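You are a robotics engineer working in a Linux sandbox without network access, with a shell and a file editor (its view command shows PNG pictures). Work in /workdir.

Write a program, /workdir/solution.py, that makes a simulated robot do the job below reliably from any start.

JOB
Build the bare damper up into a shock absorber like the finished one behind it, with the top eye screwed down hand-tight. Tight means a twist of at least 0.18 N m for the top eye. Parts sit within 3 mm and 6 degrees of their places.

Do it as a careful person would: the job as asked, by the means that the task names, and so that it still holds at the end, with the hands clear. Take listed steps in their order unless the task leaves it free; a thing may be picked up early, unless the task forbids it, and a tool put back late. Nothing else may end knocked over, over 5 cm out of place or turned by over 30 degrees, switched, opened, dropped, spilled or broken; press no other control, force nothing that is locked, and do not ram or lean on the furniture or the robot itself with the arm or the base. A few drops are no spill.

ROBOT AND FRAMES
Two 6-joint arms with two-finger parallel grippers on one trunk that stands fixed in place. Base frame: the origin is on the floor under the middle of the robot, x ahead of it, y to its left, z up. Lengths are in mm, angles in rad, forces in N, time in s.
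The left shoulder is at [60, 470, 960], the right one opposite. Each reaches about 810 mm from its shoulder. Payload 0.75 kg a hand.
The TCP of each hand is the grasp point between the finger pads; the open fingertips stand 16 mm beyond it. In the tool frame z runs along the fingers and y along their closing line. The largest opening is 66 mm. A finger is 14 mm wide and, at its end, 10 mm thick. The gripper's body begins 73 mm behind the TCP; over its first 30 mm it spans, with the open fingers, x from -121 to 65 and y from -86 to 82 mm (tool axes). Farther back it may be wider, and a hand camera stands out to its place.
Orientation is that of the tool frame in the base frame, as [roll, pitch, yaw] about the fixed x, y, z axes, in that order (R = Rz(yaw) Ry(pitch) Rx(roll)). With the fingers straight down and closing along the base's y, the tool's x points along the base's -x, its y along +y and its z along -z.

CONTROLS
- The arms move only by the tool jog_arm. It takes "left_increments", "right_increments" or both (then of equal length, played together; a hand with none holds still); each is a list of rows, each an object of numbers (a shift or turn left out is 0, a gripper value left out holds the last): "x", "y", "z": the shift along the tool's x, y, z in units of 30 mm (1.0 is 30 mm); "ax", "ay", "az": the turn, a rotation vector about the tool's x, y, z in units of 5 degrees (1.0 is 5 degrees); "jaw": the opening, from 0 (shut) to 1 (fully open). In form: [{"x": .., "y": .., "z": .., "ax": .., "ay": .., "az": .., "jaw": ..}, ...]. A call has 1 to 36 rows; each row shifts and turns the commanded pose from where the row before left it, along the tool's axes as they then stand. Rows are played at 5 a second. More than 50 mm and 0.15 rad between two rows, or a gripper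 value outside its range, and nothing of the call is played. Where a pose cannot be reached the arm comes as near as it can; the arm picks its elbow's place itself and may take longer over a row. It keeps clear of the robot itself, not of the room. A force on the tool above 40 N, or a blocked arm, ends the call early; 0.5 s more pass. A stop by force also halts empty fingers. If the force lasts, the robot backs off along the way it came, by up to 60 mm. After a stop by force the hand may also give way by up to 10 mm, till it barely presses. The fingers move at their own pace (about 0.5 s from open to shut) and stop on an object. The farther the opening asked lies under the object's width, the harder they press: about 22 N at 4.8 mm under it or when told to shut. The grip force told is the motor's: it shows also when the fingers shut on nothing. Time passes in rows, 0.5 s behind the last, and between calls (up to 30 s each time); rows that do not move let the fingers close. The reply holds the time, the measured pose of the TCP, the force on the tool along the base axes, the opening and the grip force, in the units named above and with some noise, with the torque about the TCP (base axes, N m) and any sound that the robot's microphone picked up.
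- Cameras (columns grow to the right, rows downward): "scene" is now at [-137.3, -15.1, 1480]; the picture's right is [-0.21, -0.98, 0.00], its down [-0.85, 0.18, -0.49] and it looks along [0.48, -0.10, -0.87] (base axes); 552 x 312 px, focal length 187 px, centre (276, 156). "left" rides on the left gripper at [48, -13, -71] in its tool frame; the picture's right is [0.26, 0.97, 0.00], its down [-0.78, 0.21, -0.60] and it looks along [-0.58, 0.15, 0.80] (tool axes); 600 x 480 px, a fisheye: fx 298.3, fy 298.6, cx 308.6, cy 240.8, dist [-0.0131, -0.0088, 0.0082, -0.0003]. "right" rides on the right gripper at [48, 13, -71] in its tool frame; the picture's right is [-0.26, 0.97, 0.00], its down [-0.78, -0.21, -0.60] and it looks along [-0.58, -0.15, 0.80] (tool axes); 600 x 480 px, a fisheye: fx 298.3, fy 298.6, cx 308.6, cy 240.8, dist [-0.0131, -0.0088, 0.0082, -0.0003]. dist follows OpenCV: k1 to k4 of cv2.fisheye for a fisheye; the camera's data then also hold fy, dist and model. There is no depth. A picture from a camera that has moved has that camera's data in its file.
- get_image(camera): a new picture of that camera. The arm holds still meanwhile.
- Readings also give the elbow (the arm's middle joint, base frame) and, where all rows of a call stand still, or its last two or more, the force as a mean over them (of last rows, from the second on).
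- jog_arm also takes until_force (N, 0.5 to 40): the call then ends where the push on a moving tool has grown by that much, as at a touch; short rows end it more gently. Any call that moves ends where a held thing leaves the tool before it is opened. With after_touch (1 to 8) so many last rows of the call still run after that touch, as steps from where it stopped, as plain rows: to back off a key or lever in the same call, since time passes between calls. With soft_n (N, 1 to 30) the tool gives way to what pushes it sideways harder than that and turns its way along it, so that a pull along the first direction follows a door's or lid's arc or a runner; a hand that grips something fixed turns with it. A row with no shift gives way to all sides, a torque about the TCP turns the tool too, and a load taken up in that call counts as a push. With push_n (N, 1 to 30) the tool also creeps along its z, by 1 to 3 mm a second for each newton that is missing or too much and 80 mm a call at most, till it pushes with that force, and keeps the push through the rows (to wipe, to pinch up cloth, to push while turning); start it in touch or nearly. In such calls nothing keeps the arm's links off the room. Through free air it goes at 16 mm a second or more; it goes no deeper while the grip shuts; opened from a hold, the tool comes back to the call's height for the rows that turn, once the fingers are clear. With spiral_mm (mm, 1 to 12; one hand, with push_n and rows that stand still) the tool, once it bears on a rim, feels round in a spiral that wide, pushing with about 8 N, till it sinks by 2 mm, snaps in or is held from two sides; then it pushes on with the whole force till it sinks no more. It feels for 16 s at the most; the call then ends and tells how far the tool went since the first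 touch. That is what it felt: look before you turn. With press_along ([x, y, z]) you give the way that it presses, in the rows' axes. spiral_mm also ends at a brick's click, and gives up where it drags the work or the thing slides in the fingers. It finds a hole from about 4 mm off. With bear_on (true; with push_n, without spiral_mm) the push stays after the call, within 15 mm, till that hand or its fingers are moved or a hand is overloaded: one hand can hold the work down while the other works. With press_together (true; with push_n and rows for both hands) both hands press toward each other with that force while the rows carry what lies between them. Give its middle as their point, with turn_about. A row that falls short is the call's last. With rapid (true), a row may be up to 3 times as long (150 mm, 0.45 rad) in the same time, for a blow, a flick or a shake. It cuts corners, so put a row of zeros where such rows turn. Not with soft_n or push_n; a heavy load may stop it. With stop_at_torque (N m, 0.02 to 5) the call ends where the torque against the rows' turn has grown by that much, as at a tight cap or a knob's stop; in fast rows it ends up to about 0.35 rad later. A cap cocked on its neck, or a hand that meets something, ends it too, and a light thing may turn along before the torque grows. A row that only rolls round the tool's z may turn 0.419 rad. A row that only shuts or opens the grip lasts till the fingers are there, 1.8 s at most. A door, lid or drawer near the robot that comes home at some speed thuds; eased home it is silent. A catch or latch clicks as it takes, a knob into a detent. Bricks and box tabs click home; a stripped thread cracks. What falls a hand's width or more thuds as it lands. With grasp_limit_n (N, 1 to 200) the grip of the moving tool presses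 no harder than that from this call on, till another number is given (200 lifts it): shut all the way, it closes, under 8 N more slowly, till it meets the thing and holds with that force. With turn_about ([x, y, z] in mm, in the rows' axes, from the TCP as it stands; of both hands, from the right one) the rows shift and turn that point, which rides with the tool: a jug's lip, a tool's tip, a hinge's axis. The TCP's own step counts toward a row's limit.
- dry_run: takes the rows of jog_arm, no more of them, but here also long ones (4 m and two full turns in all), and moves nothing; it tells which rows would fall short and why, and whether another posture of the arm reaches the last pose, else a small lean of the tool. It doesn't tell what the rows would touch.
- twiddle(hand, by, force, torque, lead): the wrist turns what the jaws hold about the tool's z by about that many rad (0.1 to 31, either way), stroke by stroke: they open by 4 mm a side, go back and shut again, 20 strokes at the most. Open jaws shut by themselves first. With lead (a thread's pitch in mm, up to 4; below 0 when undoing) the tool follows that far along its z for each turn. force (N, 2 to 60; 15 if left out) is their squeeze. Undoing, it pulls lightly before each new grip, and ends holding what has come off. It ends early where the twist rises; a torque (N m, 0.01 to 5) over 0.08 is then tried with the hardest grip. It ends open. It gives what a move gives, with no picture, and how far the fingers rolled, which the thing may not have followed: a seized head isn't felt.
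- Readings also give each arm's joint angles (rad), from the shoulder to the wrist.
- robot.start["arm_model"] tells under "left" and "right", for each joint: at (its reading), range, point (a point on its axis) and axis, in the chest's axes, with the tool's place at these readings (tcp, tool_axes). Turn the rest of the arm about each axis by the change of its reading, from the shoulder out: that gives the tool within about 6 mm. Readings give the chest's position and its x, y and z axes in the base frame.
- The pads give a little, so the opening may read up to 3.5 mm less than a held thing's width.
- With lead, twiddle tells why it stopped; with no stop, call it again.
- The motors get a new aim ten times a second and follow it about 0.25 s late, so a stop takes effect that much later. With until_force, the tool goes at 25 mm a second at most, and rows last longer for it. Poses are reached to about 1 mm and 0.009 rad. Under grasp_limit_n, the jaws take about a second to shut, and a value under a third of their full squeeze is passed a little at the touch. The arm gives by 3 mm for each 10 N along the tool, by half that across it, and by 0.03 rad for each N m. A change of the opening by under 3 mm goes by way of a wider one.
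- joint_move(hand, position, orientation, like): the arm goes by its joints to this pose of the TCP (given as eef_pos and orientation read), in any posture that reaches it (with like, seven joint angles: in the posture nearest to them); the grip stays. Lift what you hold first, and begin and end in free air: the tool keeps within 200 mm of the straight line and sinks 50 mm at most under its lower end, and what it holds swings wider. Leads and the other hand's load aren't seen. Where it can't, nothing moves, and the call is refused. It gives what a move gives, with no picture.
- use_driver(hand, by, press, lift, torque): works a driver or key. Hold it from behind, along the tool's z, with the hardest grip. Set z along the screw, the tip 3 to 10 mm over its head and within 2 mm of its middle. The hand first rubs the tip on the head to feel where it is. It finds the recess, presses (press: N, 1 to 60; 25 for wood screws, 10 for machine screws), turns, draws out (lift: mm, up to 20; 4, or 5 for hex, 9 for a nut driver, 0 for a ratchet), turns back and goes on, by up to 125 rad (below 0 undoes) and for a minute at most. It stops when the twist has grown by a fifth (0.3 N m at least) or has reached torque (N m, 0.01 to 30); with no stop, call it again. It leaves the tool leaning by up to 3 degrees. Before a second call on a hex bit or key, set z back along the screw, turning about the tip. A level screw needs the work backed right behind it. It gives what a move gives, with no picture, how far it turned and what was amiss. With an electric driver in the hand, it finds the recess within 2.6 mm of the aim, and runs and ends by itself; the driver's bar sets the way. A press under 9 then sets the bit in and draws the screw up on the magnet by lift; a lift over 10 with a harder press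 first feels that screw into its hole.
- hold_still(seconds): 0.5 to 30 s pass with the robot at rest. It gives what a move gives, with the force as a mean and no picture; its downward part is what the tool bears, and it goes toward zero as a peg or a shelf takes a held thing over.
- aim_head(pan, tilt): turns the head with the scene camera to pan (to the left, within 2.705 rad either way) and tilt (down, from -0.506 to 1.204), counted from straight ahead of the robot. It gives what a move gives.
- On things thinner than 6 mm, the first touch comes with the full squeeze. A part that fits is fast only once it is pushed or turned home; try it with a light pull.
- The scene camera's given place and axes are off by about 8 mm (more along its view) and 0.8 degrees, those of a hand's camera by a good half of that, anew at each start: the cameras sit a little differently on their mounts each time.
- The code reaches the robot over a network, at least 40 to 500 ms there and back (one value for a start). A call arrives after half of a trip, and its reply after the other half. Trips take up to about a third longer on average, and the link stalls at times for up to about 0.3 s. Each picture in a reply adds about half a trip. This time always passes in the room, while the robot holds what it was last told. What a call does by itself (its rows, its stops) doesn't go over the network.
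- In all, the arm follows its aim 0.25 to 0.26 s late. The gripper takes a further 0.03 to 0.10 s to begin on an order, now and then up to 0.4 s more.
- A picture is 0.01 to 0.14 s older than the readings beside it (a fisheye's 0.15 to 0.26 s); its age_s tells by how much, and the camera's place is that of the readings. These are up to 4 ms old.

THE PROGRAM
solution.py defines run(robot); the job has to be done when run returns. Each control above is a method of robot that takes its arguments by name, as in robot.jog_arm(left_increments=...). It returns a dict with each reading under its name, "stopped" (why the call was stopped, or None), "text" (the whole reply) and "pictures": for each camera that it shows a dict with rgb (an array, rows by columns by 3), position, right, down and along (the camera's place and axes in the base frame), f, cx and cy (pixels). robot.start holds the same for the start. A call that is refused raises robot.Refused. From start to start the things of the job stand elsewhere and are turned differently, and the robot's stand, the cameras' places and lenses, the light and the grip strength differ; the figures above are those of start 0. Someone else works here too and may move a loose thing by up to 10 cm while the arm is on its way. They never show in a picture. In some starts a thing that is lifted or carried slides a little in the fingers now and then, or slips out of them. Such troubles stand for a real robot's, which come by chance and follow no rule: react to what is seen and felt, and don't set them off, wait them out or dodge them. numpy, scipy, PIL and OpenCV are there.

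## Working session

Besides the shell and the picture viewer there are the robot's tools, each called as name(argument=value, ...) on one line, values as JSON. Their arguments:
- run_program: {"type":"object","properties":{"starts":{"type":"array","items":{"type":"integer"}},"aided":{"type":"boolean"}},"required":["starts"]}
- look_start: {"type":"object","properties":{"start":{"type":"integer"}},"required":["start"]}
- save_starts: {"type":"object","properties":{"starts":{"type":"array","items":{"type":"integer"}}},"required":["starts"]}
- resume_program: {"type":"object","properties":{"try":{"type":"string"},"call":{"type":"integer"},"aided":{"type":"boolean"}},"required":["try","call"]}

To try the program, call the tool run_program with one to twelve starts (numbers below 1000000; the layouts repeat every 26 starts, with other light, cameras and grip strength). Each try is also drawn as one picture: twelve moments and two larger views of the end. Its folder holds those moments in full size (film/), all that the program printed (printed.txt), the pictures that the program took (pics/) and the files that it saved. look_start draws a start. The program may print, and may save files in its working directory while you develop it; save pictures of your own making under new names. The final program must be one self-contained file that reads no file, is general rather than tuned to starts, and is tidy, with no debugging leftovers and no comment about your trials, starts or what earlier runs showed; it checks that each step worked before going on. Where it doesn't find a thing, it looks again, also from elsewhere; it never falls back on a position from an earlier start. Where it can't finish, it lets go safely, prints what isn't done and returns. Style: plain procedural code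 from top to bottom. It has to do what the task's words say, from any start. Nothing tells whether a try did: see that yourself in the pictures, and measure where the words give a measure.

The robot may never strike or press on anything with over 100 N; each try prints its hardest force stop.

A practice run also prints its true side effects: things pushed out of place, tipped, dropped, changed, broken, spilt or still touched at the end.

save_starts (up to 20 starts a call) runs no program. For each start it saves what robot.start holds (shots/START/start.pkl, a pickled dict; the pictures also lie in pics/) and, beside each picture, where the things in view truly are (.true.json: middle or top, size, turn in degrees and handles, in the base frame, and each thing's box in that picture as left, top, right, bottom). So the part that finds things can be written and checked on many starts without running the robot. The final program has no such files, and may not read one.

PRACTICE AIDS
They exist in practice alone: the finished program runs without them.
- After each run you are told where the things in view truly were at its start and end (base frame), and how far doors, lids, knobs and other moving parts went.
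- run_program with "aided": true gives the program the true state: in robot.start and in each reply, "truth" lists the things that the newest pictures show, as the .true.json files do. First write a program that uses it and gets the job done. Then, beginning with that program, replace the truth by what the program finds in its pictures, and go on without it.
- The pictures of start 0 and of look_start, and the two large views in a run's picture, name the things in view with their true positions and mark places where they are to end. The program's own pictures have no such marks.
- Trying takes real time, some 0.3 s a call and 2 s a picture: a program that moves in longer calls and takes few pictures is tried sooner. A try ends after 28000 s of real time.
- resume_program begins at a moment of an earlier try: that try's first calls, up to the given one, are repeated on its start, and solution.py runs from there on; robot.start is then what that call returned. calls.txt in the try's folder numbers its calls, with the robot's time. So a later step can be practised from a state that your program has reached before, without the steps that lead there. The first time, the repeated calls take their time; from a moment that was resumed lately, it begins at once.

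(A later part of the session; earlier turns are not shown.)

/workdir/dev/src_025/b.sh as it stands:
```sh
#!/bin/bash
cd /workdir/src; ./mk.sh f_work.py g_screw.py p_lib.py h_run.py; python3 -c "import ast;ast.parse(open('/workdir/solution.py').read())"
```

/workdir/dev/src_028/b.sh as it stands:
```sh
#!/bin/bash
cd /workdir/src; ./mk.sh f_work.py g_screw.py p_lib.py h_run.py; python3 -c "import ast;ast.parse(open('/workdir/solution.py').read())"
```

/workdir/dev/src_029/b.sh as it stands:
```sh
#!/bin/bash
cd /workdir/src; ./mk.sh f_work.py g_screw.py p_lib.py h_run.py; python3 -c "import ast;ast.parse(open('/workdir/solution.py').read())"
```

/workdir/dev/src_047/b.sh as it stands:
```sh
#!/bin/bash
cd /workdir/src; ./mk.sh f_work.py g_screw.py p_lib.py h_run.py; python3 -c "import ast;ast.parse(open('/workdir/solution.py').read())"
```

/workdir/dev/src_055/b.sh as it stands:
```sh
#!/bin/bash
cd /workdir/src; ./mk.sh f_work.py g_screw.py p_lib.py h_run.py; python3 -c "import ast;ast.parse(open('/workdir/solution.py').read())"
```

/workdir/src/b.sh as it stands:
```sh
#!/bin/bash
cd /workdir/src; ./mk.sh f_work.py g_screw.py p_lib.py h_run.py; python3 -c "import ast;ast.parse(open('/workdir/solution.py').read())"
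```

run_program(starts=[171,172,173,174,175,176,177,178])

```text
start 171: the program ran to its end; ended at 494 s after 179 calls; force stops 0; side effects: none; picture: runs/056_start171/film.png
truly, at the start (base frame, mm): spring collar middle [305.0, -294.0, 739.0], turned 165.0 degrees; yellow bump stop middle [248.0, -83.0, 741.0], turned -81.0 degrees; red shock spring middle [433.0, 26.0, 787.0], turned -113.0 degrees; black spring cap middle [434.0, -248.0, 739.0], turned 79.0 degrees; top eye middle [446.0, -106.0, 754.0], turned -130.0 degrees; silver gear shaft middle [370.0, -465.0, 777.0], turned 90.0 degrees
truly, at the end (base frame, mm): spring collar middle [330.0, -100.0, 783.0], turned -166.0 degrees; yellow bump stop middle [330.0, -100.0, 856.0], turned 23.0 degrees; red shock spring middle [331.0, -100.0, 839.0], turned -109.0 degrees; black spring cap middle [330.0, -100.0, 900.0], turned -36.0 degrees; top eye middle [330.0, -100.0, 933.0], turned -159.0 degrees; silver gear shaft middle [370.0, -465.0, 777.0], turned 90.0 degrees; brown gear shaft middle [370.0, -529.0, 777.0], turned 90.0 degrees; small red-sealed bearing middle [285.0, -465.0, 742.0], turned 90.0 degrees; shaft block middle [325.0, -497.0, 742.0], turned -90.0 degrees; large red-sealed bearing middle [285.0, -529.0, 744.0], turned 90.0 degrees; medium brown gear middle [495.0, -485.0, 740.0], turned -120.0 degrees; small silver gear middle [495.0, -570.0, 740.0], turned 70.0 degrees
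The top eye stands a twist of 0.43 N m.
The shock absorber is built and its top eye is tight.

start 172: the program ran to its end; ended at 510 s after 182 calls; force stops 0; side effects: none; picture: runs/056_start172/film.png
truly, at the start (base frame, mm): spring collar middle [408.0, -259.0, 739.0], turned -21.0 degrees; yellow bump stop middle [442.0, -92.0, 741.0], turned 54.0 degrees; red shock spring middle [406.0, -31.0, 787.0], turned -85.0 degrees; black spring cap middle [512.0, -190.0, 739.0], turned -133.0 degrees; top eye middle [600.0, -97.0, 754.0], turned 124.0 degrees
truly, at the end (base frame, mm): spring collar middle [330.0, -200.0, 783.0], turned 55.0 degrees; yellow bump stop middle [330.0, -200.0, 856.0], turned 1.0 degrees; red shock spring middle [331.0, -200.0, 839.0], turned -98.0 degrees; black spring cap middle [330.0, -200.0, 900.0], turned -126.0 degrees; top eye middle [330.0, -200.0, 933.0], turned 99.0 degrees; silver gear shaft middle [370.0, -565.0, 777.0], turned 90.0 degrees; small red-sealed bearing middle [285.0, -565.0, 742.0], turned 90.0 degrees; brown gear shaft middle [370.0, -629.0, 777.0], turned 90.0 degrees; shaft block middle [325.0, -597.0, 742.0], turned -90.0 degrees; large red-sealed bearing middle [285.0, -629.0, 744.0], turned 90.0 degrees; medium brown gear middle [495.0, -585.0, 740.0], turned -120.0 degrees
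The top eye stands a twist of 0.43 N m.
The shock absorber is built and its top eye is tight.

start 173: the program ran to its end; ended at 553 s after 199 calls; force stops 0; side effects: none; picture: runs/056_start173/film.png
truly, at the start (base frame, mm): spring collar middle [255.0, -108.0, 739.0], turned 40.0 degrees; yellow bump stop middle [298.0, 35.0, 741.0], turned 72.0 degrees; red shock spring middle [415.0, -10.0, 787.0], turned -86.0 degrees; black spring cap middle [348.0, -210.0, 739.0], turned 152.0 degrees; top eye middle [451.0, -129.0, 754.0], turned 145.0 degrees; silver gear shaft middle [370.0, -465.0, 777.0], turned 90.0 degrees; small red-sealed bearing middle [285.0, -465.0, 742.0], turned 90.0 degrees; brown gear shaft middle [370.0, -529.0, 777.0], turned 90.0 degrees; shaft block middle [325.0, -497.0, 742.0], turned -90.0 degrees; large red-sealed bearing middle [285.0, -529.0, 744.0], turned 90.0 degrees; medium brown gear middle [495.0, -485.0, 740.0], turned -120.0 degrees
truly, at the end (base frame, mm): spring collar middle [330.0, -100.0, 783.0], turned -73.0 degrees; yellow bump stop middle [330.0, -100.0, 856.0], turned 63.0 degrees; red shock spring middle [331.0, -99.0, 839.0], turned -86.0 degrees; black spring cap middle [330.0, -100.0, 900.0], turned -61.0 degrees; top eye middle [330.0, -100.0, 933.0], turned -157.0 degrees; silver gear shaft middle [370.0, -465.0, 777.0], turned 90.0 degrees; brown gear shaft middle [370.0, -529.0, 777.0], turned 90.0 degrees; small red-sealed bearing middle [285.0, -465.0, 742.0], turned 90.0 degrees; shaft block middle [325.0, -497.0, 742.0], turned -90.0 degrees; large red-sealed bearing middle [285.0, -529.0, 744.0], turned 90.0 degrees; medium brown gear middle [495.0,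 -485.0, 740.0], turned -120.0 degrees; small silver gear middle [495.0, -570.0, 740.0], turned 70.0 degrees
Looking again, as the cap has left the fingers.
The top eye stands a twist of 0.50 N m.
The shock absorber is built and its top eye is tight.

start 174: the program ran to its end; ended at 646 s after 212 calls; force stops 0; side effects: none; picture: runs/056_start174/film.png
truly, at the start (base frame, mm): spring collar middle [352.0, -26.0, 739.0], turned 88.0 degrees; yellow bump stop middle [287.0, -193.0, 741.0], turned -117.0 degrees; red shock spring middle [456.0, 60.0, 787.0], turned -169.0 degrees; black spring cap middle [252.0, -89.0, 739.0], turned 30.0 degrees; top eye middle [329.0, 236.0, 754.0], turned -137.0 degrees; silver gear shaft middle [370.0, -315.0, 777.0], turned 90.0 degrees; small red-sealed bearing middle [285.0, -315.0, 742.0], turned 90.0 degrees; brown gear shaft middle [370.0, -379.0, 777.0], turned 90.0 degrees; shaft block middle [325.0, -347.0, 742.0], turned -90.0 degrees; large red-sealed bearing middle [285.0, -379.0, 744.0], turned 90.0 degrees
truly, at the end (base frame, mm): spring collar middle [330.0, 50.0, 783.0], turned 36.0 degrees; yellow bump stop middle [330.0, 50.0, 856.0], turned 28.0 degrees; red shock spring middle [331.0, 49.0, 839.0], turned 167.0 degrees; black spring cap middle [330.0, 50.0, 900.0], turned -111.0 degrees; top eye middle [330.0, 50.0, 933.0], turned 89.0 degrees; brown gear shaft middle [370.0, -379.0, 777.0], turned 90.0 degrees; silver gear shaft middle [370.0, -315.0, 777.0], turned 90.0 degrees; large red-sealed bearing middle [285.0, -379.0, 744.0], turned 90.0 degrees; shaft block middle [325.0, -347.0, 742.0], turned -90.0 degrees; small red-sealed bearing middle [285.0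, -315.0, 742.0], turned 90.0 degrees; small silver gear middle [495.0, -420.0, 740.0], turned 70.0 degrees; large brown gear middle [495.0, -510.0, 740.0], turned -52.0 degrees; medium brown gear middle [495.0, -335.0, 740.0], turned -120.0 degrees; long gear tray middle [495.0, -555.0, 735.0], turned -90.0 degrees; large silver gear middle [495.0, -595.0, 740.0], turned -137.0 degrees
The top eye stands a twist of 0.49 N m.
The shock absorber is built and its top eye is tight.

start 175: the program ran to its end; ended at 778 s after 244 calls; force stops 0; side effects: none; picture: runs/056_start175/film.png
truly, at the start (base frame, mm): spring collar middle [362.0, 194.0, 739.0], turned 138.0 degrees; yellow bump stop middle [410.0, -3.0, 741.0], turned -71.0 degrees; red shock spring middle [309.0, -8.0, 787.0], turned 48.0 degrees; black spring cap middle [400.0, -144.0, 739.0], turned -8.0 degrees; top eye middle [476.0, 89.0, 754.0], turned -40.0 degrees; silver gear shaft middle [420.0, -265.0, 777.0], turned 90.0 degrees; small red-sealed bearing middle [335.0, -265.0, 742.0], turned 90.0 degrees; brown gear shaft middle [420.0, -329.0, 777.0], turned 90.0 degrees; shaft block middle [375.0, -297.0, 742.0], turned -90.0 degrees; large red-sealed bearing middle [335.0, -329.0, 744.0], turned 90.0 degrees
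truly, at the end (base frame, mm): spring collar middle [380.0, 100.0, 783.0], turned -21.0 degrees; yellow bump stop middle [380.0, 101.0, 856.0], turned -117.0 degrees; red shock spring middle [381.0, 100.0, 839.0], turned 62.0 degrees; black spring cap middle [380.0, 100.0, 900.0], turned 130.0 degrees; top eye middle [380.0, 100.0, 933.0], turned 7.0 degrees; brown gear shaft middle [420.0, -329.0, 777.0], turned 90.0 degrees; silver gear shaft middle [420.0, -265.0, 777.0], turned 90.0 degrees; large red-sealed bearing middle [335.0, -329.0, 744.0], turned 90.0 degrees; shaft block middle [375.0, -297.0, 742.0], turned -90.0 degrees; small red-sealed bearing middle [335.0, -265.0, 742.0], turned 90.0 degrees; large brown gear middle [545.0, -460.0, 740.0], turned -52.0 degrees; small silver gear middle [545.0, -370.0, 740.0], turned 70.0 degrees; long gear tray middle [545.0, -505.0, 735.0], turned -90.0 degrees; large silver gear middle [545.0, -545.0, 740.0], turned -137.0 degrees; medium brown gear middle [545.0, -285.0, 740.0], turned -120.0 degrees
Looking again, as the cap has left the fingers.
The top eye stands a twist of 0.44 N m.
The shock absorber is built and its top eye is tight.

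start 176: the program ran to its end; ended at 691 s after 232 calls; force stops 0; side effects: none; picture: runs/056_start176/film.png
truly, at the start (base frame, mm): spring collar middle [254.0, -1.0, 739.0], turned 8.0 degrees; yellow bump stop middle [238.0, -95.0, 741.0], turned -58.0 degrees; red shock spring middle [488.0, -141.0, 787.0], turned -161.0 degrees; black spring cap middle [534.0, 53.0, 739.0], turned 114.0 degrees; top eye middle [364.0, 32.0, 754.0], turned -105.0 degrees
truly, at the end (base frame, mm): spring collar middle [330.0, -100.0, 783.0], turned 28.0 degrees; yellow bump stop middle [330.0, -100.0, 856.0], turned -41.0 degrees; red shock spring middle [331.0, -100.0, 839.0], turned -150.0 degrees; black spring cap middle [330.0, -100.0, 900.0], turned 76.0 degrees; top eye middle [330.0, -100.0, 933.0], turned -162.0 degrees; silver gear shaft middle [370.0, -465.0, 777.0], turned 90.0 degrees; brown gear shaft middle [370.0, -529.0, 777.0], turned 90.0 degrees; small red-sealed bearing middle [285.0, -465.0, 742.0], turned 90.0 degrees; large red-sealed bearing middle [285.0, -529.0, 744.0], turned 90.0 degrees; shaft block middle [325.0, -497.0, 742.0], turned -90.0 degrees; medium brown gear middle [495.0, -485.0, 740.0], turned -120.0 degrees; small silver gear middle [495.0, -570.0, 740.0], turned 70.0 degrees
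Looking again, as the right hand is held up on its way.
Looking again, as the spring has left the fingers.
Looking again, as the spring has left the fingers.
The top eye stands a twist of 0.43 N m.
The shock absorber is built and its top eye is tight.

start 177: the program ran to its end; ended at 688 s after 217 calls; force stops 0; side effects: none; picture: runs/056_start177/film.png
truly, at the start (base frame, mm): spring collar middle [353.0, 41.0, 739.0], turned 175.0 degrees; yellow bump stop middle [364.0, -184.0, 741.0], turned -158.0 degrees; red shock spring middle [505.0, 23.0, 787.0], turned -150.0 degrees; black spring cap middle [359.0, -253.0, 739.0], turned 38.0 degrees; top eye middle [441.0, 50.0, 754.0], turned -80.0 degrees; silver gear shaft middle [470.0, -465.0, 777.0], turned 90.0 degrees; small red-sealed bearing middle [385.0, -465.0, 742.0], turned 90.0 degrees; shaft block middle [425.0, -497.0, 742.0], turned -90.0 degrees; brown gear shaft middle [470.0, -529.0, 777.0], turned 90.0 degrees; large red-sealed bearing middle [385.0, -529.0, 744.0], turned 90.0 degrees
truly, at the end (base frame, mm): spring collar middle [430.0, -100.0, 783.0], turned 157.0 degrees; yellow bump stop middle [430.0, -100.0, 856.0], turned 153.0 degrees; red shock spring middle [431.0, -99.0, 839.0], turned -134.0 degrees; black spring cap middle [430.0, -100.0, 900.0], turned 47.0 degrees; top eye middle [430.0, -100.0, 933.0], turned -90.0 degrees; silver gear shaft middle [470.0, -465.0, 777.0], turned 90.0 degrees; small red-sealed bearing middle [385.0, -465.0, 742.0], turned 90.0 degrees; brown gear shaft middle [470.0, -529.0, 777.0], turned 90.0 degrees; large red-sealed bearing middle [385.0, -529.0, 744.0], turned 90.0 degrees; shaft block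 middle [425.0, -497.0, 742.0], turned -90.0 degrees
The top eye stands a twist of 0.46 N m.
The shock absorber is built and its top eye is tight.

start 178: the program ran to its end; ended at 517 s after 183 calls; force stops 0; side effects: none; picture: runs/056_start178/film.png
truly, at the start (base frame, mm): spring collar middle [279.0, -17.0, 739.0], turned 75.0 degrees; yellow bump stop middle [469.0, -65.0, 741.0], turned 135.0 degrees; red shock spring middle [402.0, -7.0, 787.0], turned -93.0 degrees; black spring cap middle [316.0, -319.0, 739.0], turned -176.0 degrees; top eye middle [498.0, 34.0, 754.0], turned 100.0 degrees
truly, at the end (base frame, mm): spring collar middle [330.0, -150.0, 783.0], turned 64.0 degrees; yellow bump stop middle [330.0, -150.0, 856.0], turned 100.0 degrees; red shock spring middle [330.0, -151.0, 839.0], turned -91.0 degrees; black spring cap middle [330.0, -150.0, 900.0], turned -152.0 degrees; top eye middle [330.0, -150.0, 933.0], turned -9.0 degrees; silver gear shaft middle [370.0, -515.0, 777.0], turned 90.0 degrees; brown gear shaft middle [370.0, -579.0, 777.0], turned 90.0 degrees; small red-sealed bearing middle [285.0, -515.0, 742.0], turned 90.0 degrees; shaft block middle [325.0, -547.0, 742.0], turned -90.0 degrees; large red-sealed bearing middle [285.0, -579.0, 744.0], turned 90.0 degrees; medium brown gear middle [495.0, -535.0, 740.0], turned -120.0 degrees
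The top eye stands a twist of 0.46 N m.
The shock absorber is built and its top eye is tight.
```

```bash
cd /workdir; cmp solution.py dev/solution_055.py && echo same
```

```text
same
```

run_program(starts=[179,180,181,182,183,184,185,186,187,188])

```text
start 179: the program ran to its end; ended at 571 s after 186 calls; force stops 0; side effects: none; picture: runs/057_start179/film.png
truly, at the start (base frame, mm): spring collar middle [299.0, -243.0, 739.0], turned 16.0 degrees; yellow bump stop middle [371.0, -60.0, 741.0], turned 149.0 degrees; red shock spring middle [316.0, 26.0, 787.0], turned -73.0 degrees; black spring cap middle [395.0, -260.0, 739.0], turned 36.0 degrees; top eye middle [463.0, -230.0, 754.0], turned -125.0 degrees; silver gear shaft middle [370.0, -515.0, 777.0], turned 90.0 degrees; brown gear shaft middle [370.0, -579.0, 777.0], turned 90.0 degrees; small red-sealed bearing middle [285.0, -515.0, 742.0], turned 90.0 degrees; shaft block middle [325.0, -547.0, 742.0], turned -90.0 degrees; large red-sealed bearing middle [285.0, -579.0, 744.0], turned 90.0 degrees; medium brown gear middle [495.0, -535.0, 740.0], turned -120.0 degrees; small silver gear middle [495.0, -620.0, 740.0], turned 70.0 degrees
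truly, at the end (base frame, mm): spring collar middle [331.0, -150.0, 783.0], turned 50.0 degrees; yellow bump stop middle [330.0, -150.0, 856.0], turned -90.0 degrees; red shock spring middle [331.0, -150.0, 839.0], turned -80.0 degrees; black spring cap middle [330.0, -150.0, 900.0], turned 60.0 degrees; top eye middle [330.0, -150.0, 933.0], turned -73.0 degrees; silver gear shaft middle [370.0, -515.0, 777.0], turned 90.0 degrees; brown gear shaft middle [370.0, -579.0, 777.0], turned 90.0 degrees; small red-sealed bearing middle [285.0, -515.0, 742.0], turned 90.0 degrees; shaft block middle [325.0, -547.0, 742.0], turned -90.0 degrees; large red-sealed bearing middle [285.0, -579.0, 744.0], turned 90.0 degrees; medium brown gear middle [495.0, -535.0, 740.0], turned -120.0 degrees; small silver gear middle [495.0, -620.0, 740.0], turned 70.0 degrees
The top eye stands a twist of 0.49 N m.
The shock absorber is built and its top eye is tight.

start 180: the program ran to its end; ended at 696 s after 215 calls; force stops 0; side effects: none; picture: runs/057_start180/film.png
truly, at the start (base frame, mm): spring collar middle [481.0, -101.0, 739.0], turned -158.0 degrees; yellow bump stop middle [293.0, -144.0, 741.0], turned 113.0 degrees; red shock spring middle [306.0, -208.0, 787.0], turned -86.0 degrees; black spring cap middle [371.0, -320.0, 739.0], turned 88.0 degrees; top eye middle [358.0, 29.0, 754.0], turned -116.0 degrees; silver gear shaft middle [420.0, -465.0, 777.0], turned 90.0 degrees; small red-sealed bearing middle [335.0, -465.0, 742.0], turned 90.0 degrees; brown gear shaft middle [420.0, -529.0, 777.0], turned 90.0 degrees; large red-sealed bearing middle [335.0, -529.0, 744.0], turned 90.0 degrees; shaft block middle [375.0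, -497.0, 742.0], turned -90.0 degrees
truly, at the end (base frame, mm): spring collar middle [380.0, -100.0, 783.0], turned -98.0 degrees; yellow bump stop middle [380.0, -100.0, 856.0], turned -155.0 degrees; red shock spring middle [381.0, -99.0, 839.0], turned -66.0 degrees; black spring cap middle [380.0, -100.0, 900.0], turned 113.0 degrees; top eye middle [380.0, -100.0, 933.0], turned -163.0 degrees; silver gear shaft middle [420.0, -465.0, 777.0], turned 90.0 degrees; brown gear shaft middle [420.0, -529.0, 777.0], turned 90.0 degrees; small red-sealed bearing middle [335.0, -465.0, 742.0], turned 90.0 degrees; large red-sealed bearing middle [335.0, -529.0, 744.0], turned 90.0 degrees; shaft block middle [375.0, -497.0, 742.0], turned -90.0 degrees; medium brown gear middle [545.0, -485.0, 740.0], turned -120.0 degrees; small silver gear middle [545.0, -570.0, 740.0], turned 70.0 degrees
Looking again, as the top eye has left the fingers.
The top eye stands a twist of 0.47 N m.
The shock absorber is built and its top eye is tight.

start 181: the program ran to its end; ended at 555 s after 186 calls; force stops 0; side effects: none; picture: runs/057_start181/film.png
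truly, at the start (base frame, mm): spring collar middle [349.0, -223.0, 739.0], turned 43.0 degrees; yellow bump stop middle [472.0, -154.0, 741.0], turned 156.0 degrees; red shock spring middle [563.0, -10.0, 787.0], turned -91.0 degrees; black spring cap middle [481.0, -259.0, 739.0], turned 104.0 degrees; top eye middle [391.0, 45.0, 754.0], turned -22.0 degrees; silver gear shaft middle [420.0, -465.0, 777.0], turned 90.0 degrees; brown gear shaft middle [420.0, -529.0, 777.0], turned 90.0 degrees; small red-sealed bearing middle [335.0, -465.0, 742.0], turned 90.0 degrees; shaft block middle [375.0, -497.0, 742.0], turned -90.0 degrees; medium brown gear middle [545.0, -485.0, 740.0], turned -120.0 degrees; large red-sealed bearing middle [335.0, -529.0, 744.0], turned 90.0 degrees; small silver gear middle [545.0, -570.0, 740.0], turned 70.0 degrees; large brown gear middle [545.0, -660.0, 740.0], turned -52.0 degrees
truly, at the end (base frame, mm): spring collar middle [380.0, -99.0, 783.0], turned 50.0 degrees; yellow bump stop middle [380.0, -100.0, 856.0], turned -167.0 degrees; red shock spring middle [381.0, -99.0, 839.0], turned -15.0 degrees; black spring cap middle [380.0, -99.0, 900.0], turned 167.0 degrees; top eye middle [380.0, -100.0, 933.0], turned -75.0 degrees; silver gear shaft middle [420.0, -465.0, 777.0], turned 90.0 degrees; brown gear shaft middle [420.0, -529.0, 777.0], turned 90.0 degrees; small red-sealed bearing middle [335.0, -465.0, 742.0], turned 90.0 degrees; large red-sealed bearing middle [335.0, -529.0, 744.0], turned 90.0 degrees; shaft block middle [375.0, -497.0, 742.0], turned -90.0 degrees; medium brown gear middle [545.0, -485.0, 740.0], turned -120.0 degrees
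The top eye stands a twist of 0.44 N m.
The shock absorber is built and its top eye is tight.

start 182: the program ran to its end; ended at 541 s after 188 calls; force stops 0; side effects: none; picture: runs/057_start182/film.png
truly, at the start (base frame, mm): spring collar middle [508.0, -10.0, 739.0], turned -177.0 degrees; yellow bump stop middle [397.0, -9.0, 741.0], turned 54.0 degrees; red shock spring middle [327.0, 158.0, 787.0], turned -143.0 degrees; black spring cap middle [264.0, 64.0, 739.0], turned -39.0 degrees; top eye middle [473.0, 217.0, 754.0], turned -169.0 degrees
truly, at the end (base frame, mm): spring collar middle [375.0, 92.0, 783.0], turned -143.0 degrees; yellow bump stop middle [375.0, 92.0, 856.0], turned 53.0 degrees; red shock spring middle [375.0, 92.0, 839.0], turned -167.0 degrees; black spring cap middle [375.0, 92.0, 900.0], turned -56.0 degrees; top eye middle [375.0, 92.0, 933.0], turned 106.0 degrees
The top eye stands a twist of 0.42 N m.
The shock absorber is built and its top eye is tight.

start 183: the program ran to its end; ended at 552 s after 191 calls; force stops 0; side effects: none; picture: runs/057_start183/film.png
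truly, at the start (base frame, mm): spring collar middle [306.0, 112.0, 739.0], turned 62.0 degrees; yellow bump stop middle [525.0, -44.0, 741.0], turned 157.0 degrees; red shock spring middle [531.0, 98.0, 787.0], turned 46.0 degrees; black spring cap middle [402.0, -145.0, 739.0], turned -100.0 degrees; top eye middle [309.0, -126.0, 754.0], turned -118.0 degrees
truly, at the end (base frame, mm): spring collar middle [380.0, -50.0, 783.0], turned 44.0 degrees; yellow bump stop middle [380.0, -50.0, 856.0], turned 164.0 degrees; red shock spring middle [381.0, -50.0, 839.0], turned 39.0 degrees; black spring cap middle [380.0, -50.0, 900.0], turned -27.0 degrees; top eye middle [380.0, -50.0, 933.0], turned -73.0 degrees; silver gear shaft middle [420.0, -415.0, 777.0], turned 90.0 degrees; brown gear shaft middle [420.0, -479.0, 777.0], turned 90.0 degrees; small red-sealed bearing middle [335.0, -415.0, 742.0], turned 90.0 degrees; large red-sealed bearing middle [335.0, -479.0, 744.0], turned 90.0 degrees; shaft block middle [375.0, -447.0, 742.0], turned -90.0 degrees; medium brown gear middle [545.0, -435.0, 740.0], turned -120.0 degrees; small silver gear middle [545.0, -520.0, 740.0], turned 70.0 degrees
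The top eye stands a twist of 0.42 N m.
The shock absorber is built and its top eye is tight.

start 184: the program ran to its end; ended at 810 s after 248 calls; force stops 0; side effects: none; picture: runs/057_start184/film.png
truly, at the start (base frame, mm): spring collar middle [258.0, 138.0, 739.0], turned 12.0 degrees; yellow bump stop middle [433.0, 4.0, 741.0], turned -76.0 degrees; red shock spring middle [304.0, 241.0, 787.0], turned -1.0 degrees; black spring cap middle [369.0, -73.0, 739.0], turned -111.0 degrees; top eye middle [351.0, 165.0, 754.0], turned -53.0 degrees; silver gear shaft middle [370.0, -315.0, 777.0], turned 90.0 degrees; small red-sealed bearing middle [285.0, -315.0, 742.0], turned 90.0 degrees
truly, at the end (base frame, mm): spring collar middle [330.0, 50.0, 783.0], turned 87.0 degrees; yellow bump stop middle [330.0, 50.0, 856.0], turned -61.0 degrees; red shock spring middle [331.0, 49.0, 839.0], turned -9.0 degrees; black spring cap middle [330.0, 50.0, 900.0], turned -134.0 degrees; top eye middle [330.0, 50.0, 933.0], turned -89.0 degrees; brown gear shaft middle [370.0, -379.0, 777.0], turned 90.0 degrees; silver gear shaft middle [370.0, -315.0, 777.0], turned 90.0 degrees; large red-sealed bearing middle [285.0, -379.0, 744.0], turned 90.0 degrees; shaft block middle [325.0, -347.0, 742.0], turned -90.0 degrees; small red-sealed bearing middle [285.0, -315.0, 742.0], turned 90.0 degrees; small silver gear middle [495.0, -420.0, 740.0], turned 70.0 degrees; large brown gear middle [495.0, -510.0, 740.0], turned -52.0 degrees; medium brown gear middle [495.0, -335.0, 740.0], turned -120.0 degrees; long gear tray middle [495.0, -555.0, 735.0], turned -90.0 degrees; large silver gear middle [495.0, -595.0, 740.0],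 turned -137.0 degrees
Looking again, as the left hand is held up on its way.
Looking again, as the left hand is held up on its way.
Looking again, as the left hand is held up on its way.
The top eye stands a twist of 0.48 N m.
The shock absorber is built and its top eye is tight.

start 185: the program ran to its end; ended at 569 s after 179 calls; force stops 0; side effects: none; picture: runs/057_start185/film.png
truly, at the start (base frame, mm): spring collar middle [477.0, -39.0, 739.0], turned 61.0 degrees; yellow bump stop middle [478.0, -204.0, 741.0], turned 121.0 degrees; red shock spring middle [433.0, -122.0, 787.0], turned -105.0 degrees; black spring cap middle [249.0, -245.0, 739.0], turned 164.0 degrees; top eye middle [345.0, 47.0, 754.0], turned -55.0 degrees; silver gear shaft middle [370.0, -515.0, 777.0], turned 90.0 degrees; small red-sealed bearing middle [285.0, -515.0, 742.0], turned 90.0 degrees; brown gear shaft middle [370.0, -579.0, 777.0], turned 90.0 degrees; medium brown gear middle [495.0, -535.0, 740.0], turned -120.0 degrees; shaft block middle [325.0, -547.0, 742.0], turned -90.0 degrees; large red-sealed bearing middle [285.0, -579.0, 744.0], turned 90.0 degrees
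truly, at the end (base frame, mm): spring collar middle [330.0, -150.0, 783.0], turned 76.0 degrees; yellow bump stop middle [330.0, -150.0, 856.0], turned -94.0 degrees; red shock spring middle [331.0, -149.0, 839.0], turned -102.0 degrees; black spring cap middle [330.0, -150.0, 900.0], turned 25.0 degrees; top eye middle [330.0, -150.0, 933.0], turned -71.0 degrees; silver gear shaft middle [370.0, -515.0, 777.0], turned 90.0 degrees; brown gear shaft middle [370.0, -579.0, 777.0], turned 90.0 degrees; small red-sealed bearing middle [285.0, -515.0, 742.0], turned 90.0 degrees; shaft block middle [325.0, -547.0, 742.0], turned -90.0 degrees; large red-sealed bearing middle [285.0, -579.0, 744.0], turned 90.0 degrees; medium brown gear middle [495.0, -535.0, 740.0], turned -120.0 degrees; small silver gear middle [495.0, -620.0, 740.0], turned 70.0 degrees
The top eye stands a twist of 0.48 N m.
The shock absorber is built and its top eye is tight.

start 186: the program ran to its end; ended at 597 s after 188 calls; force stops 0; side effects: none; picture: runs/057_start186/film.png
truly, at the start (base frame, mm): spring collar middle [329.0, -221.0, 739.0], turned 90.0 degrees; yellow bump stop middle [443.0, -299.0, 741.0], turned -118.0 degrees; red shock spring middle [401.0, -220.0, 787.0], turned -159.0 degrees; black spring cap middle [491.0, -160.0, 739.0], turned 4.0 degrees; top eye middle [299.0, 32.0, 754.0], turned 118.0 degrees; silver gear shaft middle [420.0, -465.0, 777.0], turned 90.0 degrees
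truly, at the end (base frame, mm): spring collar middle [380.0, -100.0, 783.0], turned -140.0 degrees; yellow bump stop middle [380.0, -100.0, 856.0], turned 25.0 degrees; red shock spring middle [380.0, -99.0, 839.0], turned -142.0 degrees; black spring cap middle [380.0, -100.0, 900.0], turned 39.0 degrees; top eye middle [380.0, -100.0, 933.0], turned 12.0 degrees; silver gear shaft middle [420.0, -465.0, 777.0], turned 90.0 degrees; brown gear shaft middle [420.0, -529.0, 777.0], turned 90.0 degrees; small red-sealed bearing middle [335.0, -465.0, 742.0], turned 90.0 degrees; large red-sealed bearing middle [335.0, -529.0, 744.0], turned 90.0 degrees; shaft block middle [375.0, -497.0, 742.0], turned -90.0 degrees; medium brown gear middle [545.0, -485.0, 740.0], turned -120.0 degrees
The top eye stands a twist of 0.50 N m.
The shock absorber is built and its top eye is tight.

start 187: the program ran to its end; ended at 544 s after 188 calls; force stops 0; side effects: none; picture: runs/057_start187/film.png
truly, at the start (base frame, mm): spring collar middle [374.0, 224.0, 739.0], turned 176.0 degrees; yellow bump stop middle [454.0, 75.0, 741.0], turned 125.0 degrees; red shock spring middle [422.0, -107.0, 787.0], turned -147.0 degrees; black spring cap middle [290.0, -42.0, 739.0], turned -32.0 degrees; top eye middle [490.0, 189.0, 754.0], turned -83.0 degrees; silver gear shaft middle [370.0, -315.0, 777.0], turned 90.0 degrees; small red-sealed bearing middle [285.0, -315.0, 742.0], turned 90.0 degrees; brown gear shaft middle [370.0, -379.0, 777.0], turned 90.0 degrees; shaft block middle [325.0, -347.0, 742.0], turned -90.0 degrees; large red-sealed bearing middle [285.0, -379.0, 744.0], turned 90.0 degrees
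truly, at the end (base frame, mm): spring collar middle [330.0, 50.0, 783.0], turned 154.0 degrees; yellow bump stop middle [330.0, 50.0, 856.0], turned 113.0 degrees; red shock spring middle [330.0, 51.0, 839.0], turned -128.0 degrees; black spring cap middle [330.0, 50.0, 900.0], turned -13.0 degrees; top eye middle [330.0, 50.0, 933.0], turned -89.0 degrees; brown gear shaft middle [370.0, -379.0, 777.0], turned 90.0 degrees; silver gear shaft middle [370.0, -315.0, 777.0], turned 90.0 degrees; large red-sealed bearing middle [285.0, -379.0, 744.0], turned 90.0 degrees; shaft block middle [325.0, -347.0, 742.0], turned -90.0 degrees; small red-sealed bearing middle [285.0, -315.0, 742.0], turned 90.0 degrees; small silver gear middle [495.0, -420.0, 740.0], turned 70.0 degrees; medium brown gear middle [495.0, -335.0, 740.0], turned -120.0 degrees; large brown gear middle [495.0, -510.0, 740.0], turned -52.0 degrees; long gear tray middle [495.0, -555.0, 735.0], turned -90.0 degrees; large silver gear middle [495.0, -595.0, 740.0], turned -137.0 degrees
The top eye stands a twist of 0.46 N m.
The shock absorber is built and its top eye is tight.

start 188: the program ran to its end; ended at 608 s after 201 calls; force stops 0; side effects: none; picture: runs/057_start188/film.png
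truly, at the start (base frame, mm): spring collar middle [383.0, 45.0, 739.0], turned 56.0 degrees; yellow bump stop middle [567.0, -71.0, 741.0], turned -123.0 degrees; red shock spring middle [469.0, 48.0, 787.0], turned -41.0 degrees; black spring cap middle [412.0, -204.0, 739.0], turned 170.0 degrees; top eye middle [347.0, -31.0, 754.0], turned -102.0 degrees
truly, at the end (base frame, mm): spring collar middle [430.0, -50.0, 783.0], turned 61.0 degrees; yellow bump stop middle [430.0, -50.0, 856.0], turned -117.0 degrees; red shock spring middle [430.0, -51.0, 839.0], turned -63.0 degrees; black spring cap middle [430.0, -50.0, 900.0], turned 171.0 degrees; top eye middle [430.0, -50.0, 933.0], turned -73.0 degrees; silver gear shaft middle [470.0, -415.0, 777.0], turned 90.0 degrees; brown gear shaft middle [470.0, -479.0, 777.0], turned 90.0 degrees; small red-sealed bearing middle [385.0, -415.0, 742.0], turned 90.0 degrees; large red-sealed bearing middle [385.0, -479.0, 744.0], turned 90.0 degrees; shaft block middle [425.0, -447.0, 742.0], turned -90.0 degrees; medium brown gear middle [595.0, -435.0, 740.0], turned -120.0 degrees
The top eye stands a twist of 0.48 N m.
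The shock absorber is built and its top eye is tight.
```

```bash
cd /workdir; head -75 runs/057_start184/calls.txt | tail -52 | awk '{printf "%s:%s:%s ",$1,$2,substr($4,1,3)}'; echo; ls runs/057_start184/pics | grep png | head -44 | tr '\n' ' '; ls runs/057_start184/film; cd src; ./b.sh
```

```text
24:82.1:get 25:96.7:get 26:102.4:jog 27:110.2:jog 28:110.6:get 29:111.3:get 30:115.3:jog 31:115.6:get 32:117.8:jog 33:124.8:jog 34:125.8:joi 35:126.2:get 36:133.8:jog 37:134.2:get 38:141.6:jog 39:141.9:get 40:151.8:jog 41:156.5:jog 42:156.9:get 43:163.1:jog 44:167.2:jog 45:167.7:get 46:171.5:get 47:176.0:jog 48:176.3:get 49:176.9:get 50:180.9:jog 51:181.2:get 52:184.1:jog 53:186.8:jog 54:191.8:jog 55:192.9:joi 56:193.2:get 57:200.4:jog 58:200.7:get 59:207.8:jog 60:208.1:get 61:218.7:jog 62:223.4:jog 63:223.8:get 64:229.6:jog 65:233.9:jog 66:234.2:get 67:237.8:get 68:245.6:jog 69:245.9:get 70:246.5:get 71:250.3:jog 72:250.6:get 73:253.4:jog 74:261.5:jog 75:262.5:joi 
000_left.png 000_right.png 000_scene.png 009_scene.png 012_left.png 015_left.png 018_left.png 021_left.png 026_right.png 029_right.png 032_right.png 035_right.png 036_scene.png 041_scene.png 042_left.png 044_left.png 050_left.png 053_left.png 056_left.png 060_right.png 064_left.png 065_scene.png 067_scene.png 068_left.png 070_left.png 076_left.png 079_left.png 081_left.png 085_right.png 089_left.png 090_scene.png 092_scene.png 093_left.png 095_left.png 100_left.png 102_left.png 105_left.png 109_right.png 112_left.png 113_scene.png 115_scene.png 116_left.png 118_left.png 124_left.png 00_0s.png
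01_42s.png
02_68s.png
03_111s.png
04_163s.png
05_200s.png
06_278s.png
07_336s.png
08_454s.png
09_647s.png
10_721s.png
11_810s.png
```

View /workdir/runs/057_start184/film.png

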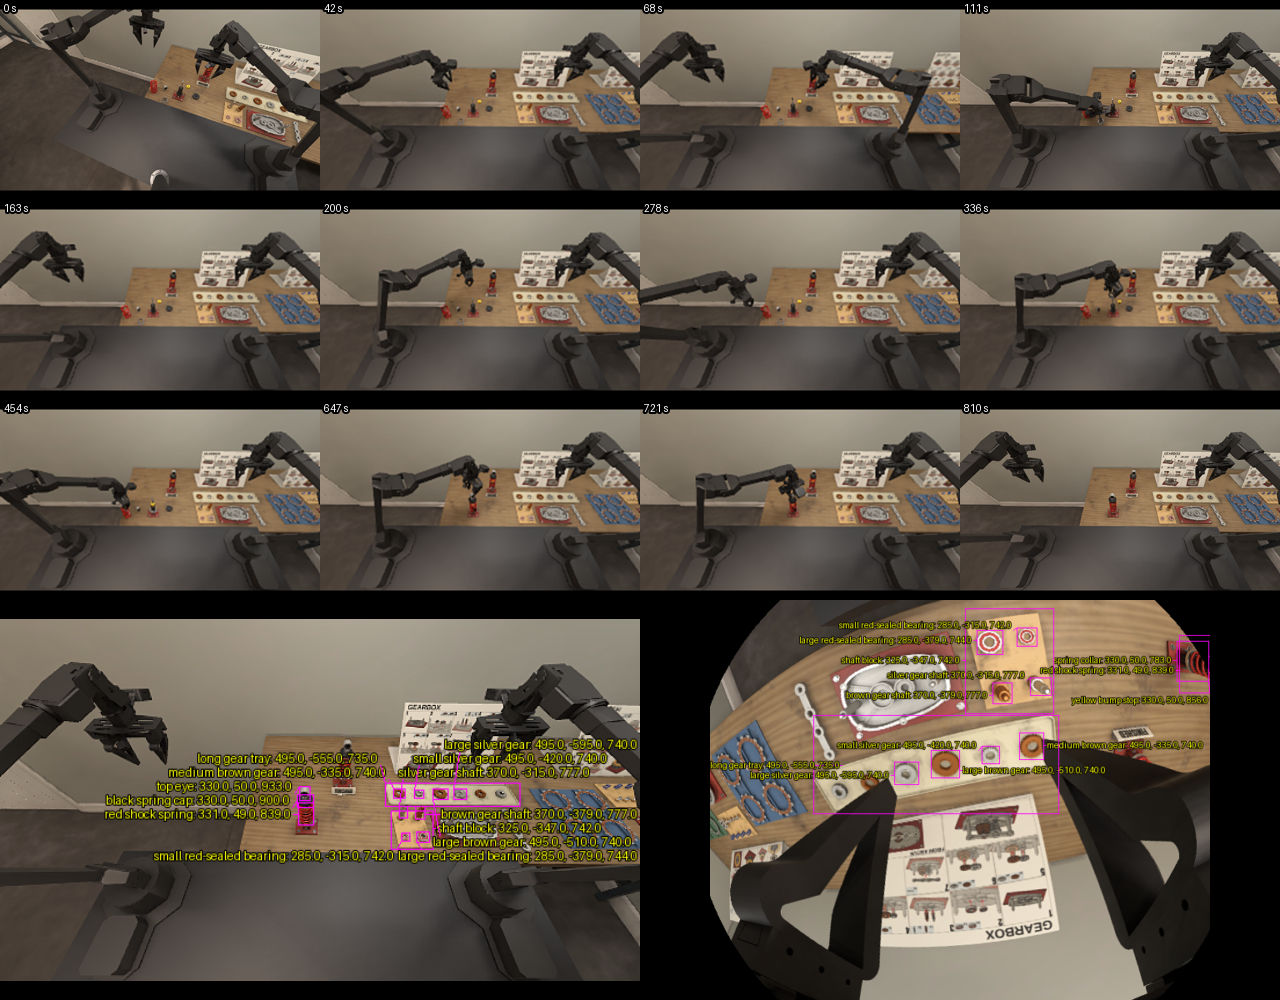

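run_program(starts=[184,158,176], aided=true)

```text
start 184: the program ran to its end; ended at 702 s after 171 calls; force stops 0; side effects: none; picture: runs/058_start184/film.png
truly, at the start (base frame, mm): spring collar middle [258.0, 138.0, 739.0], turned 12.0 degrees; yellow bump stop middle [433.0, 4.0, 741.0], turned -76.0 degrees; red shock spring middle [304.0, 241.0, 787.0], turned -1.0 degrees; black spring cap middle [369.0, -73.0, 739.0], turned -111.0 degrees; top eye middle [351.0, 165.0, 754.0], turned -53.0 degrees; silver gear shaft middle [370.0, -315.0, 777.0], turned 90.0 degrees; small red-sealed bearing middle [285.0, -315.0, 742.0], turned 90.0 degrees
truly, at the end (base frame, mm): spring collar middle [228.0, 224.0, 739.0], turned 18.0 degrees; yellow bump stop middle [433.0, 4.0, 741.0], turned -76.0 degrees; red shock spring middle [304.0, 241.0, 787.0], turned -1.0 degrees; black spring cap middle [369.0, -73.0, 739.0], turned -111.0 degrees; top eye middle [351.0, 165.0, 754.0], turned -53.0 degrees; brown gear shaft middle [370.0, -379.0, 777.0], turned 90.0 degrees; silver gear shaft middle [370.0, -315.0, 777.0], turned 90.0 degrees; large red-sealed bearing middle [285.0, -379.0, 744.0], turned 90.0 degrees; shaft block middle [325.0, -347.0, 742.0], turned -90.0 degrees; small red-sealed bearing middle [285.0, -315.0, 742.0], turned 90.0 degrees; small silver gear middle [495.0, -420.0, 740.0], turned 70.0 degrees; large brown gear middle [495.0, -510.0, 740.0], turned -52.0 degrees; medium brown gear middle [495.0, -335.0, 740.0], turned -120.0 degrees; long gear tray middle [495.0, -555.0, 735.0], turned -90.0 degrees; large silver gear middle [495.0, -595.0, 740.0], turned -137.0 degrees
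Looking again, as the left hand is held up on its way.
Looking again, as the left hand is held up on its way.
Looking again, as the left hand is held up on its way.
Looking again, as the left hand is held up on its way.
Looking again, as the left hand is held up on its way.
Looking again, as the left hand is held up on its way.
Looking again, as the left hand is held up on its way.
Looking again, as the left hand is held up on its way.
Stopped, as the collar does not go onto the damper. Not done: fit the collar, fit the bump stop, fit the spring, fit the cap, fit the top eye, screw the top eye down.

start 158: the program ran to its end; ended at 630 s after 224 calls; force stops 0; side effects: none; picture: runs/058_start158/film.png
truly, at the start (base frame, mm): spring collar middle [258.0, 138.0, 739.0], turned 12.0 degrees; yellow bump stop middle [433.0, 4.0, 741.0], turned -76.0 degrees; red shock spring middle [304.0, 241.0, 787.0], turned -1.0 degrees; black spring cap middle [369.0, -73.0, 739.0], turned -111.0 degrees; top eye middle [351.0, 165.0, 754.0], turned -53.0 degrees; silver gear shaft middle [370.0, -315.0, 777.0], turned 90.0 degrees; small red-sealed bearing middle [285.0, -315.0, 742.0], turned 90.0 degrees; brown gear shaft middle [370.0, -379.0, 777.0], turned 90.0 degrees; shaft block middle [325.0, -347.0, 742.0], turned -90.0 degrees
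truly, at the end (base frame, mm): spring collar middle [330.0, 50.0, 783.0], turned -67.0 degrees; yellow bump stop middle [330.0, 50.0, 856.0], turned -72.0 degrees; red shock spring middle [331.0, 49.0, 839.0], turned -4.0 degrees; black spring cap middle [330.0, 50.0, 900.0], turned -132.0 degrees; top eye middle [330.0, 50.0, 933.0], turned -88.0 degrees; brown gear shaft middle [370.0, -379.0, 777.0], turned 90.0 degrees; silver gear shaft middle [370.0, -315.0, 777.0], turned 90.0 degrees; large red-sealed bearing middle [285.0, -379.0, 744.0], turned 90.0 degrees; shaft block middle [325.0, -347.0, 742.0], turned -90.0 degrees; small red-sealed bearing middle [285.0, -315.0, 742.0], turned 90.0 degrees; small silver gear middle [495.0, -420.0, 740.0], turned 70.0 degrees; large brown gear middle [495.0, -510.0, 740.0], turned -52.0 degrees; medium brown gear middle [495.0, -335.0, 740.0], turned -120.0 degrees; long gear tray middle [495.0, -555.0, 735.0], turned -90.0 degrees; large silver gear middle [495.0, -595.0, 740.0], turned -137.0 degrees
Looking again, as the left hand is held up on its way.
The top eye stands a twist of 0.47 N m.
The shock absorber is built and its top eye is tight.

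start 176: the program ran to its end; ended at 347 s after 110 calls; force stops 0; side effects: sh spring is still touched; picture: runs/058_start176/film.png
truly, at the start (base frame, mm): spring collar middle [254.0, -1.0, 739.0], turned 8.0 degrees; yellow bump stop middle [238.0, -95.0, 741.0], turned -58.0 degrees; red shock spring middle [488.0, -141.0, 787.0], turned -161.0 degrees; black spring cap middle [534.0, 53.0, 739.0], turned 114.0 degrees; top eye middle [364.0, 32.0, 754.0], turned -105.0 degrees
truly, at the end (base frame, mm): spring collar middle [330.0, -100.0, 783.0], turned -17.0 degrees; yellow bump stop middle [330.0, -100.0, 856.0], turned -41.0 degrees; red shock spring middle [494.0, -132.0, 974.0], turned 50.0 degrees; black spring cap middle [534.0, 53.0, 739.0], turned 114.0 degrees; top eye middle [364.0, 32.0, 754.0], turned -105.0 degrees; silver gear shaft middle [370.0, -465.0, 777.0], turned 90.0 degrees; medium brown gear middle [495.0, -485.0, 740.0], turned -120.0 degrees
Looking again, as the spring has left the fingers.
Stopped, as the spring does not get down to the table. Not done: fit the spring, fit the cap, fit the top eye, screw the top eye down.
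The part in the hand was not put back: the right hand is held up on its way
```

```bash
cd /workdir; cp dev/solution_055.py solution.py; grep -E "===|came down| jog |truth|HEARD" runs/058_start184/log.txt | grep -v truth | cut -c1-330 | head -24; echo; grep -E "===|came down| jog " runs/058_start158/log.txt | cut -c1-330 | head -8
```

```text
 79.3 === plan collar 1.23 left 12.00 3.04
109.0 === plan collar 1009.24 left 0.00 -144.18
109.0 === shift aside collar 10.95 left
128.8   jog left {} None {'left hand out of reach, approached as far as the arm can': "row 5 (row 5: the arm would meet the robot's body; short by 19.0 mm and 0.0 rad)"}
131.7   jog left {} None {'left hand out of reach, approached as far as the arm can': "row 10 (row 10: the arm would meet the robot's body; short by 9.0 mm and 0.0 rad)"}
134.7   jog left {} None {'left hand out of reach, approached as far as the arm can': "row 10 (row 10: the arm would meet the robot's body; short by 15.0 mm and 0.0 rad)"}
186.4 === plan collar 1009.25 left 0.00 -143.68
186.4 === shift aside collar 41.71 left
211.0   jog left {} None {'left hand out of reach, approached as far as the arm can': "row 5 (row 5: the arm would meet the robot's body; short by 14.0 mm and 0.0 rad)"}
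213.9   jog left {} None {'left hand out of reach, approached as far as the arm can': "row 10 (row 10: the arm would meet the robot's body; short by 12.0 mm and 0.0 rad)"}
216.8   jog left {} None {'left hand out of reach, approached as far as the arm can': "row 10 (row 10: the arm would meet the robot's body; short by 16.0 mm and 0.0 rad)"}
268.2 === plan collar 1009.27 left 0.00 -145.95
268.2 === shift aside collar 71.46 left
288.2   jog left {} None {'left hand out of reach, approached as far as the arm can': "row 5 (row 5: the arm would meet the robot's body; short by 18.0 mm and 0.0 rad)"}
291.1   jog left {} None {'left hand out of reach, approached as far as the arm can': "row 10 (row 10: the arm would meet the robot's body; short by 18.0 mm and 0.0 rad)"}
294.0   jog left {} None {'left hand out of reach, approached as far as the arm can': "row 10 (row 10: the arm would meet the robot's body; short by 17.0 mm and 0.0 rad)"}
345.7 === plan collar 1009.26 left 0.00 -143.73
345.7 === shift aside collar 101.05 left
368.8   jog left {} None {'left hand out of reach, approached as far as the arm can': "row 5 (row 5: the arm would meet the robot's body; short by 19.0 mm and 0.0 rad)"}
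371.8   jog left {} None {'left hand out of reach, approached as far as the arm can': "row 10 (row 10: the arm would meet the robot's body; short by 16.0 mm and 0.0 rad)"}
374.7   jog left {} None {'left hand out of reach, approached as far as the arm can': "row 10 (row 10: the arm would meet the robot's body; short by 16.0 mm and 0.0 rad)"}
426.6 === plan collar 1009.26 left 12.00 -145.62
426.6 === shift aside collar 131.13 left
449.2   jog left {} None {'left hand out of reach, approached as far as the arm can': "row 5 (row 5: the arm would meet the robot's body; short by 19.0 mm and 0.0 rad)"}

 73.4 === plan collar 1.54 left 0.00 -92.50
 96.8 came down to -0.38
 99.1   jog left {} None {'left hand out of reach, approached as far as the arm can': "row 5 (row 5: the arm would meet the robot's body; short by 4.0 mm and 0.0 rad)"}
 99.1 came down to 9.21
138.6 === plan collar 1.34 left 0.00 22.77
150.2 came down to -0.27
152.9 came down to -0.05
154.8 came down to 0.53
```

```bash
cd /workdir; sed -n '/checkpoint spring/,$p' runs/058_start176/log.txt | grep -vE "candidate|head:|picture|damper " | cut -c1-300 | tail -32
```

```text
249.4   route right 975 41.55
259.6   truth [('spring', [488.0, -141.0, 787.0], -161.0, 0)]
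259.6 close look spring [ 1.47  0.77 -0.51  0.    0.    3.47] 0.69
264.1 came down to 0.16
264.1   truth [('spring', [488.0, -141.0, 787.0], -161.0, 0)]
264.1 close look spring [ 0.86 -0.57  1.09  0.    0.   38.45] 0.67
268.1 came down to 3.27
270.3 came down to 1.29
271.7 gripped spring 48.50 33.10
271.7   route right 1025 31.83
275.2   jog right {} stopped in row 12 (right hand): the held thing left the tool; the commanded pose is now the measured one {}
276.8   route right 875 45.26
281.4   truth [('spring', [415.0, -78.0, 755.0], -132.0, 90)]
281.4 === stand up spring 1025.16 right 6.38 right 3.43
281.4   route right 925 35.88
293.1   truth [('spring', [415.0, -78.0, 755.0], -132.0, 90)]
293.1 close look spring [-0.91 -2.16  0.89  0.    0.   -0.12] 0.68
297.1 came down to -1.47
297.1   truth [('spring', [415.0, -78.0, 755.0], -132.0, 90)]
297.1 close look spring [ 0.03 -0.53  0.71  0.    0.    0.04] 0.63
300.7 came down to -1.75
302.7 came down to 1.08
304.1 gripped spring 48.60 32.80
304.1   route right 925 34.11
309.6   truth [('spring', [490.0, -139.0, 791.0], -114.0, 90)]
309.6 in hand spring [  0.42  -0.49  -1.2    0.03  -0.14 -31.42] [-57.01  -0.25  10.5 ] 0.66 48.60
318.8   route right 1075 35.86
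337.0   jog right {} stopped in row 6 (right hand): the arm was blocked (hand on something outside); the commanded pose is now the measured one {'the right wrist leant on something, up to 39 N': '', 'hardest press of base, trunk or arm so far': '36 N', 'stops so far': 1}
337.0   route right 1075 32.80
341.8   jog right {} stopped in row 19 (right hand): the arm was blocked (hand on something outside); the commanded pose is now the measured one {'the right wrist leant on something, up to 41 N': '', 'hardest press of base, trunk or arm so far': '38 N', 'stops so far': 2}
341.8   route right 1075 31.56
346.8   jog right {} stopped in row 20 (right hand): the arm was blocked (hand on something outside); the commanded pose is now the measured one {'the right wrist leant on something, up to 44 N': '', 'hardest press of base, trunk or arm so far': '42 N', 'stops so far': 3}
```

```bash
cd /workdir; ls runs/058_start176/film; tail -12 runs/058_start176/calls.txt | tr '\n' ';'; python3 - <<'E'
from PIL import Image
import glob
fs=sorted(glob.glob('/workdir/runs/058_start176/film/*.png'))[-2:]
ims=[Image.open(f).convert('RGB') for f in fs]; print(ims[0].size)
p=sorted(glob.glob('/workdir/runs/058_start176/pics/*_right.png'))[-1]; ims.append(Image.open(p).convert('RGB'))
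ims=[i.resize((int(i.width*420/i.height),420)) for i in ims]
m=Image.new('RGB',(sum(i.width for i in ims),420)); x=0
for i in ims: m.paste(i,(x,0)); x+=i.width
m.save('/workdir/dev/m.png')
E
```

```text
00_0s.png
01_27s.png
02_48s.png
03_80s.png
04_96s.png
05_111s.png
06_139s.png
07_166s.png
08_194s.png
09_244s.png
10_293s.png
11_347s.png
99 300.7 s jog_arm;100 302.7 s jog_arm;101 304.1 s jog_arm;102 309.6 s jog_arm;103 309.9 s get_image;104 315.8 s jog_arm;105 318.8 s jog_arm;106 327.1 s jog_arm;107 335.1 s jog_arm;108 337.0 s jog_arm;109 341.8 s jog_arm;110 346.8 s jog_arm;(640, 400)
```

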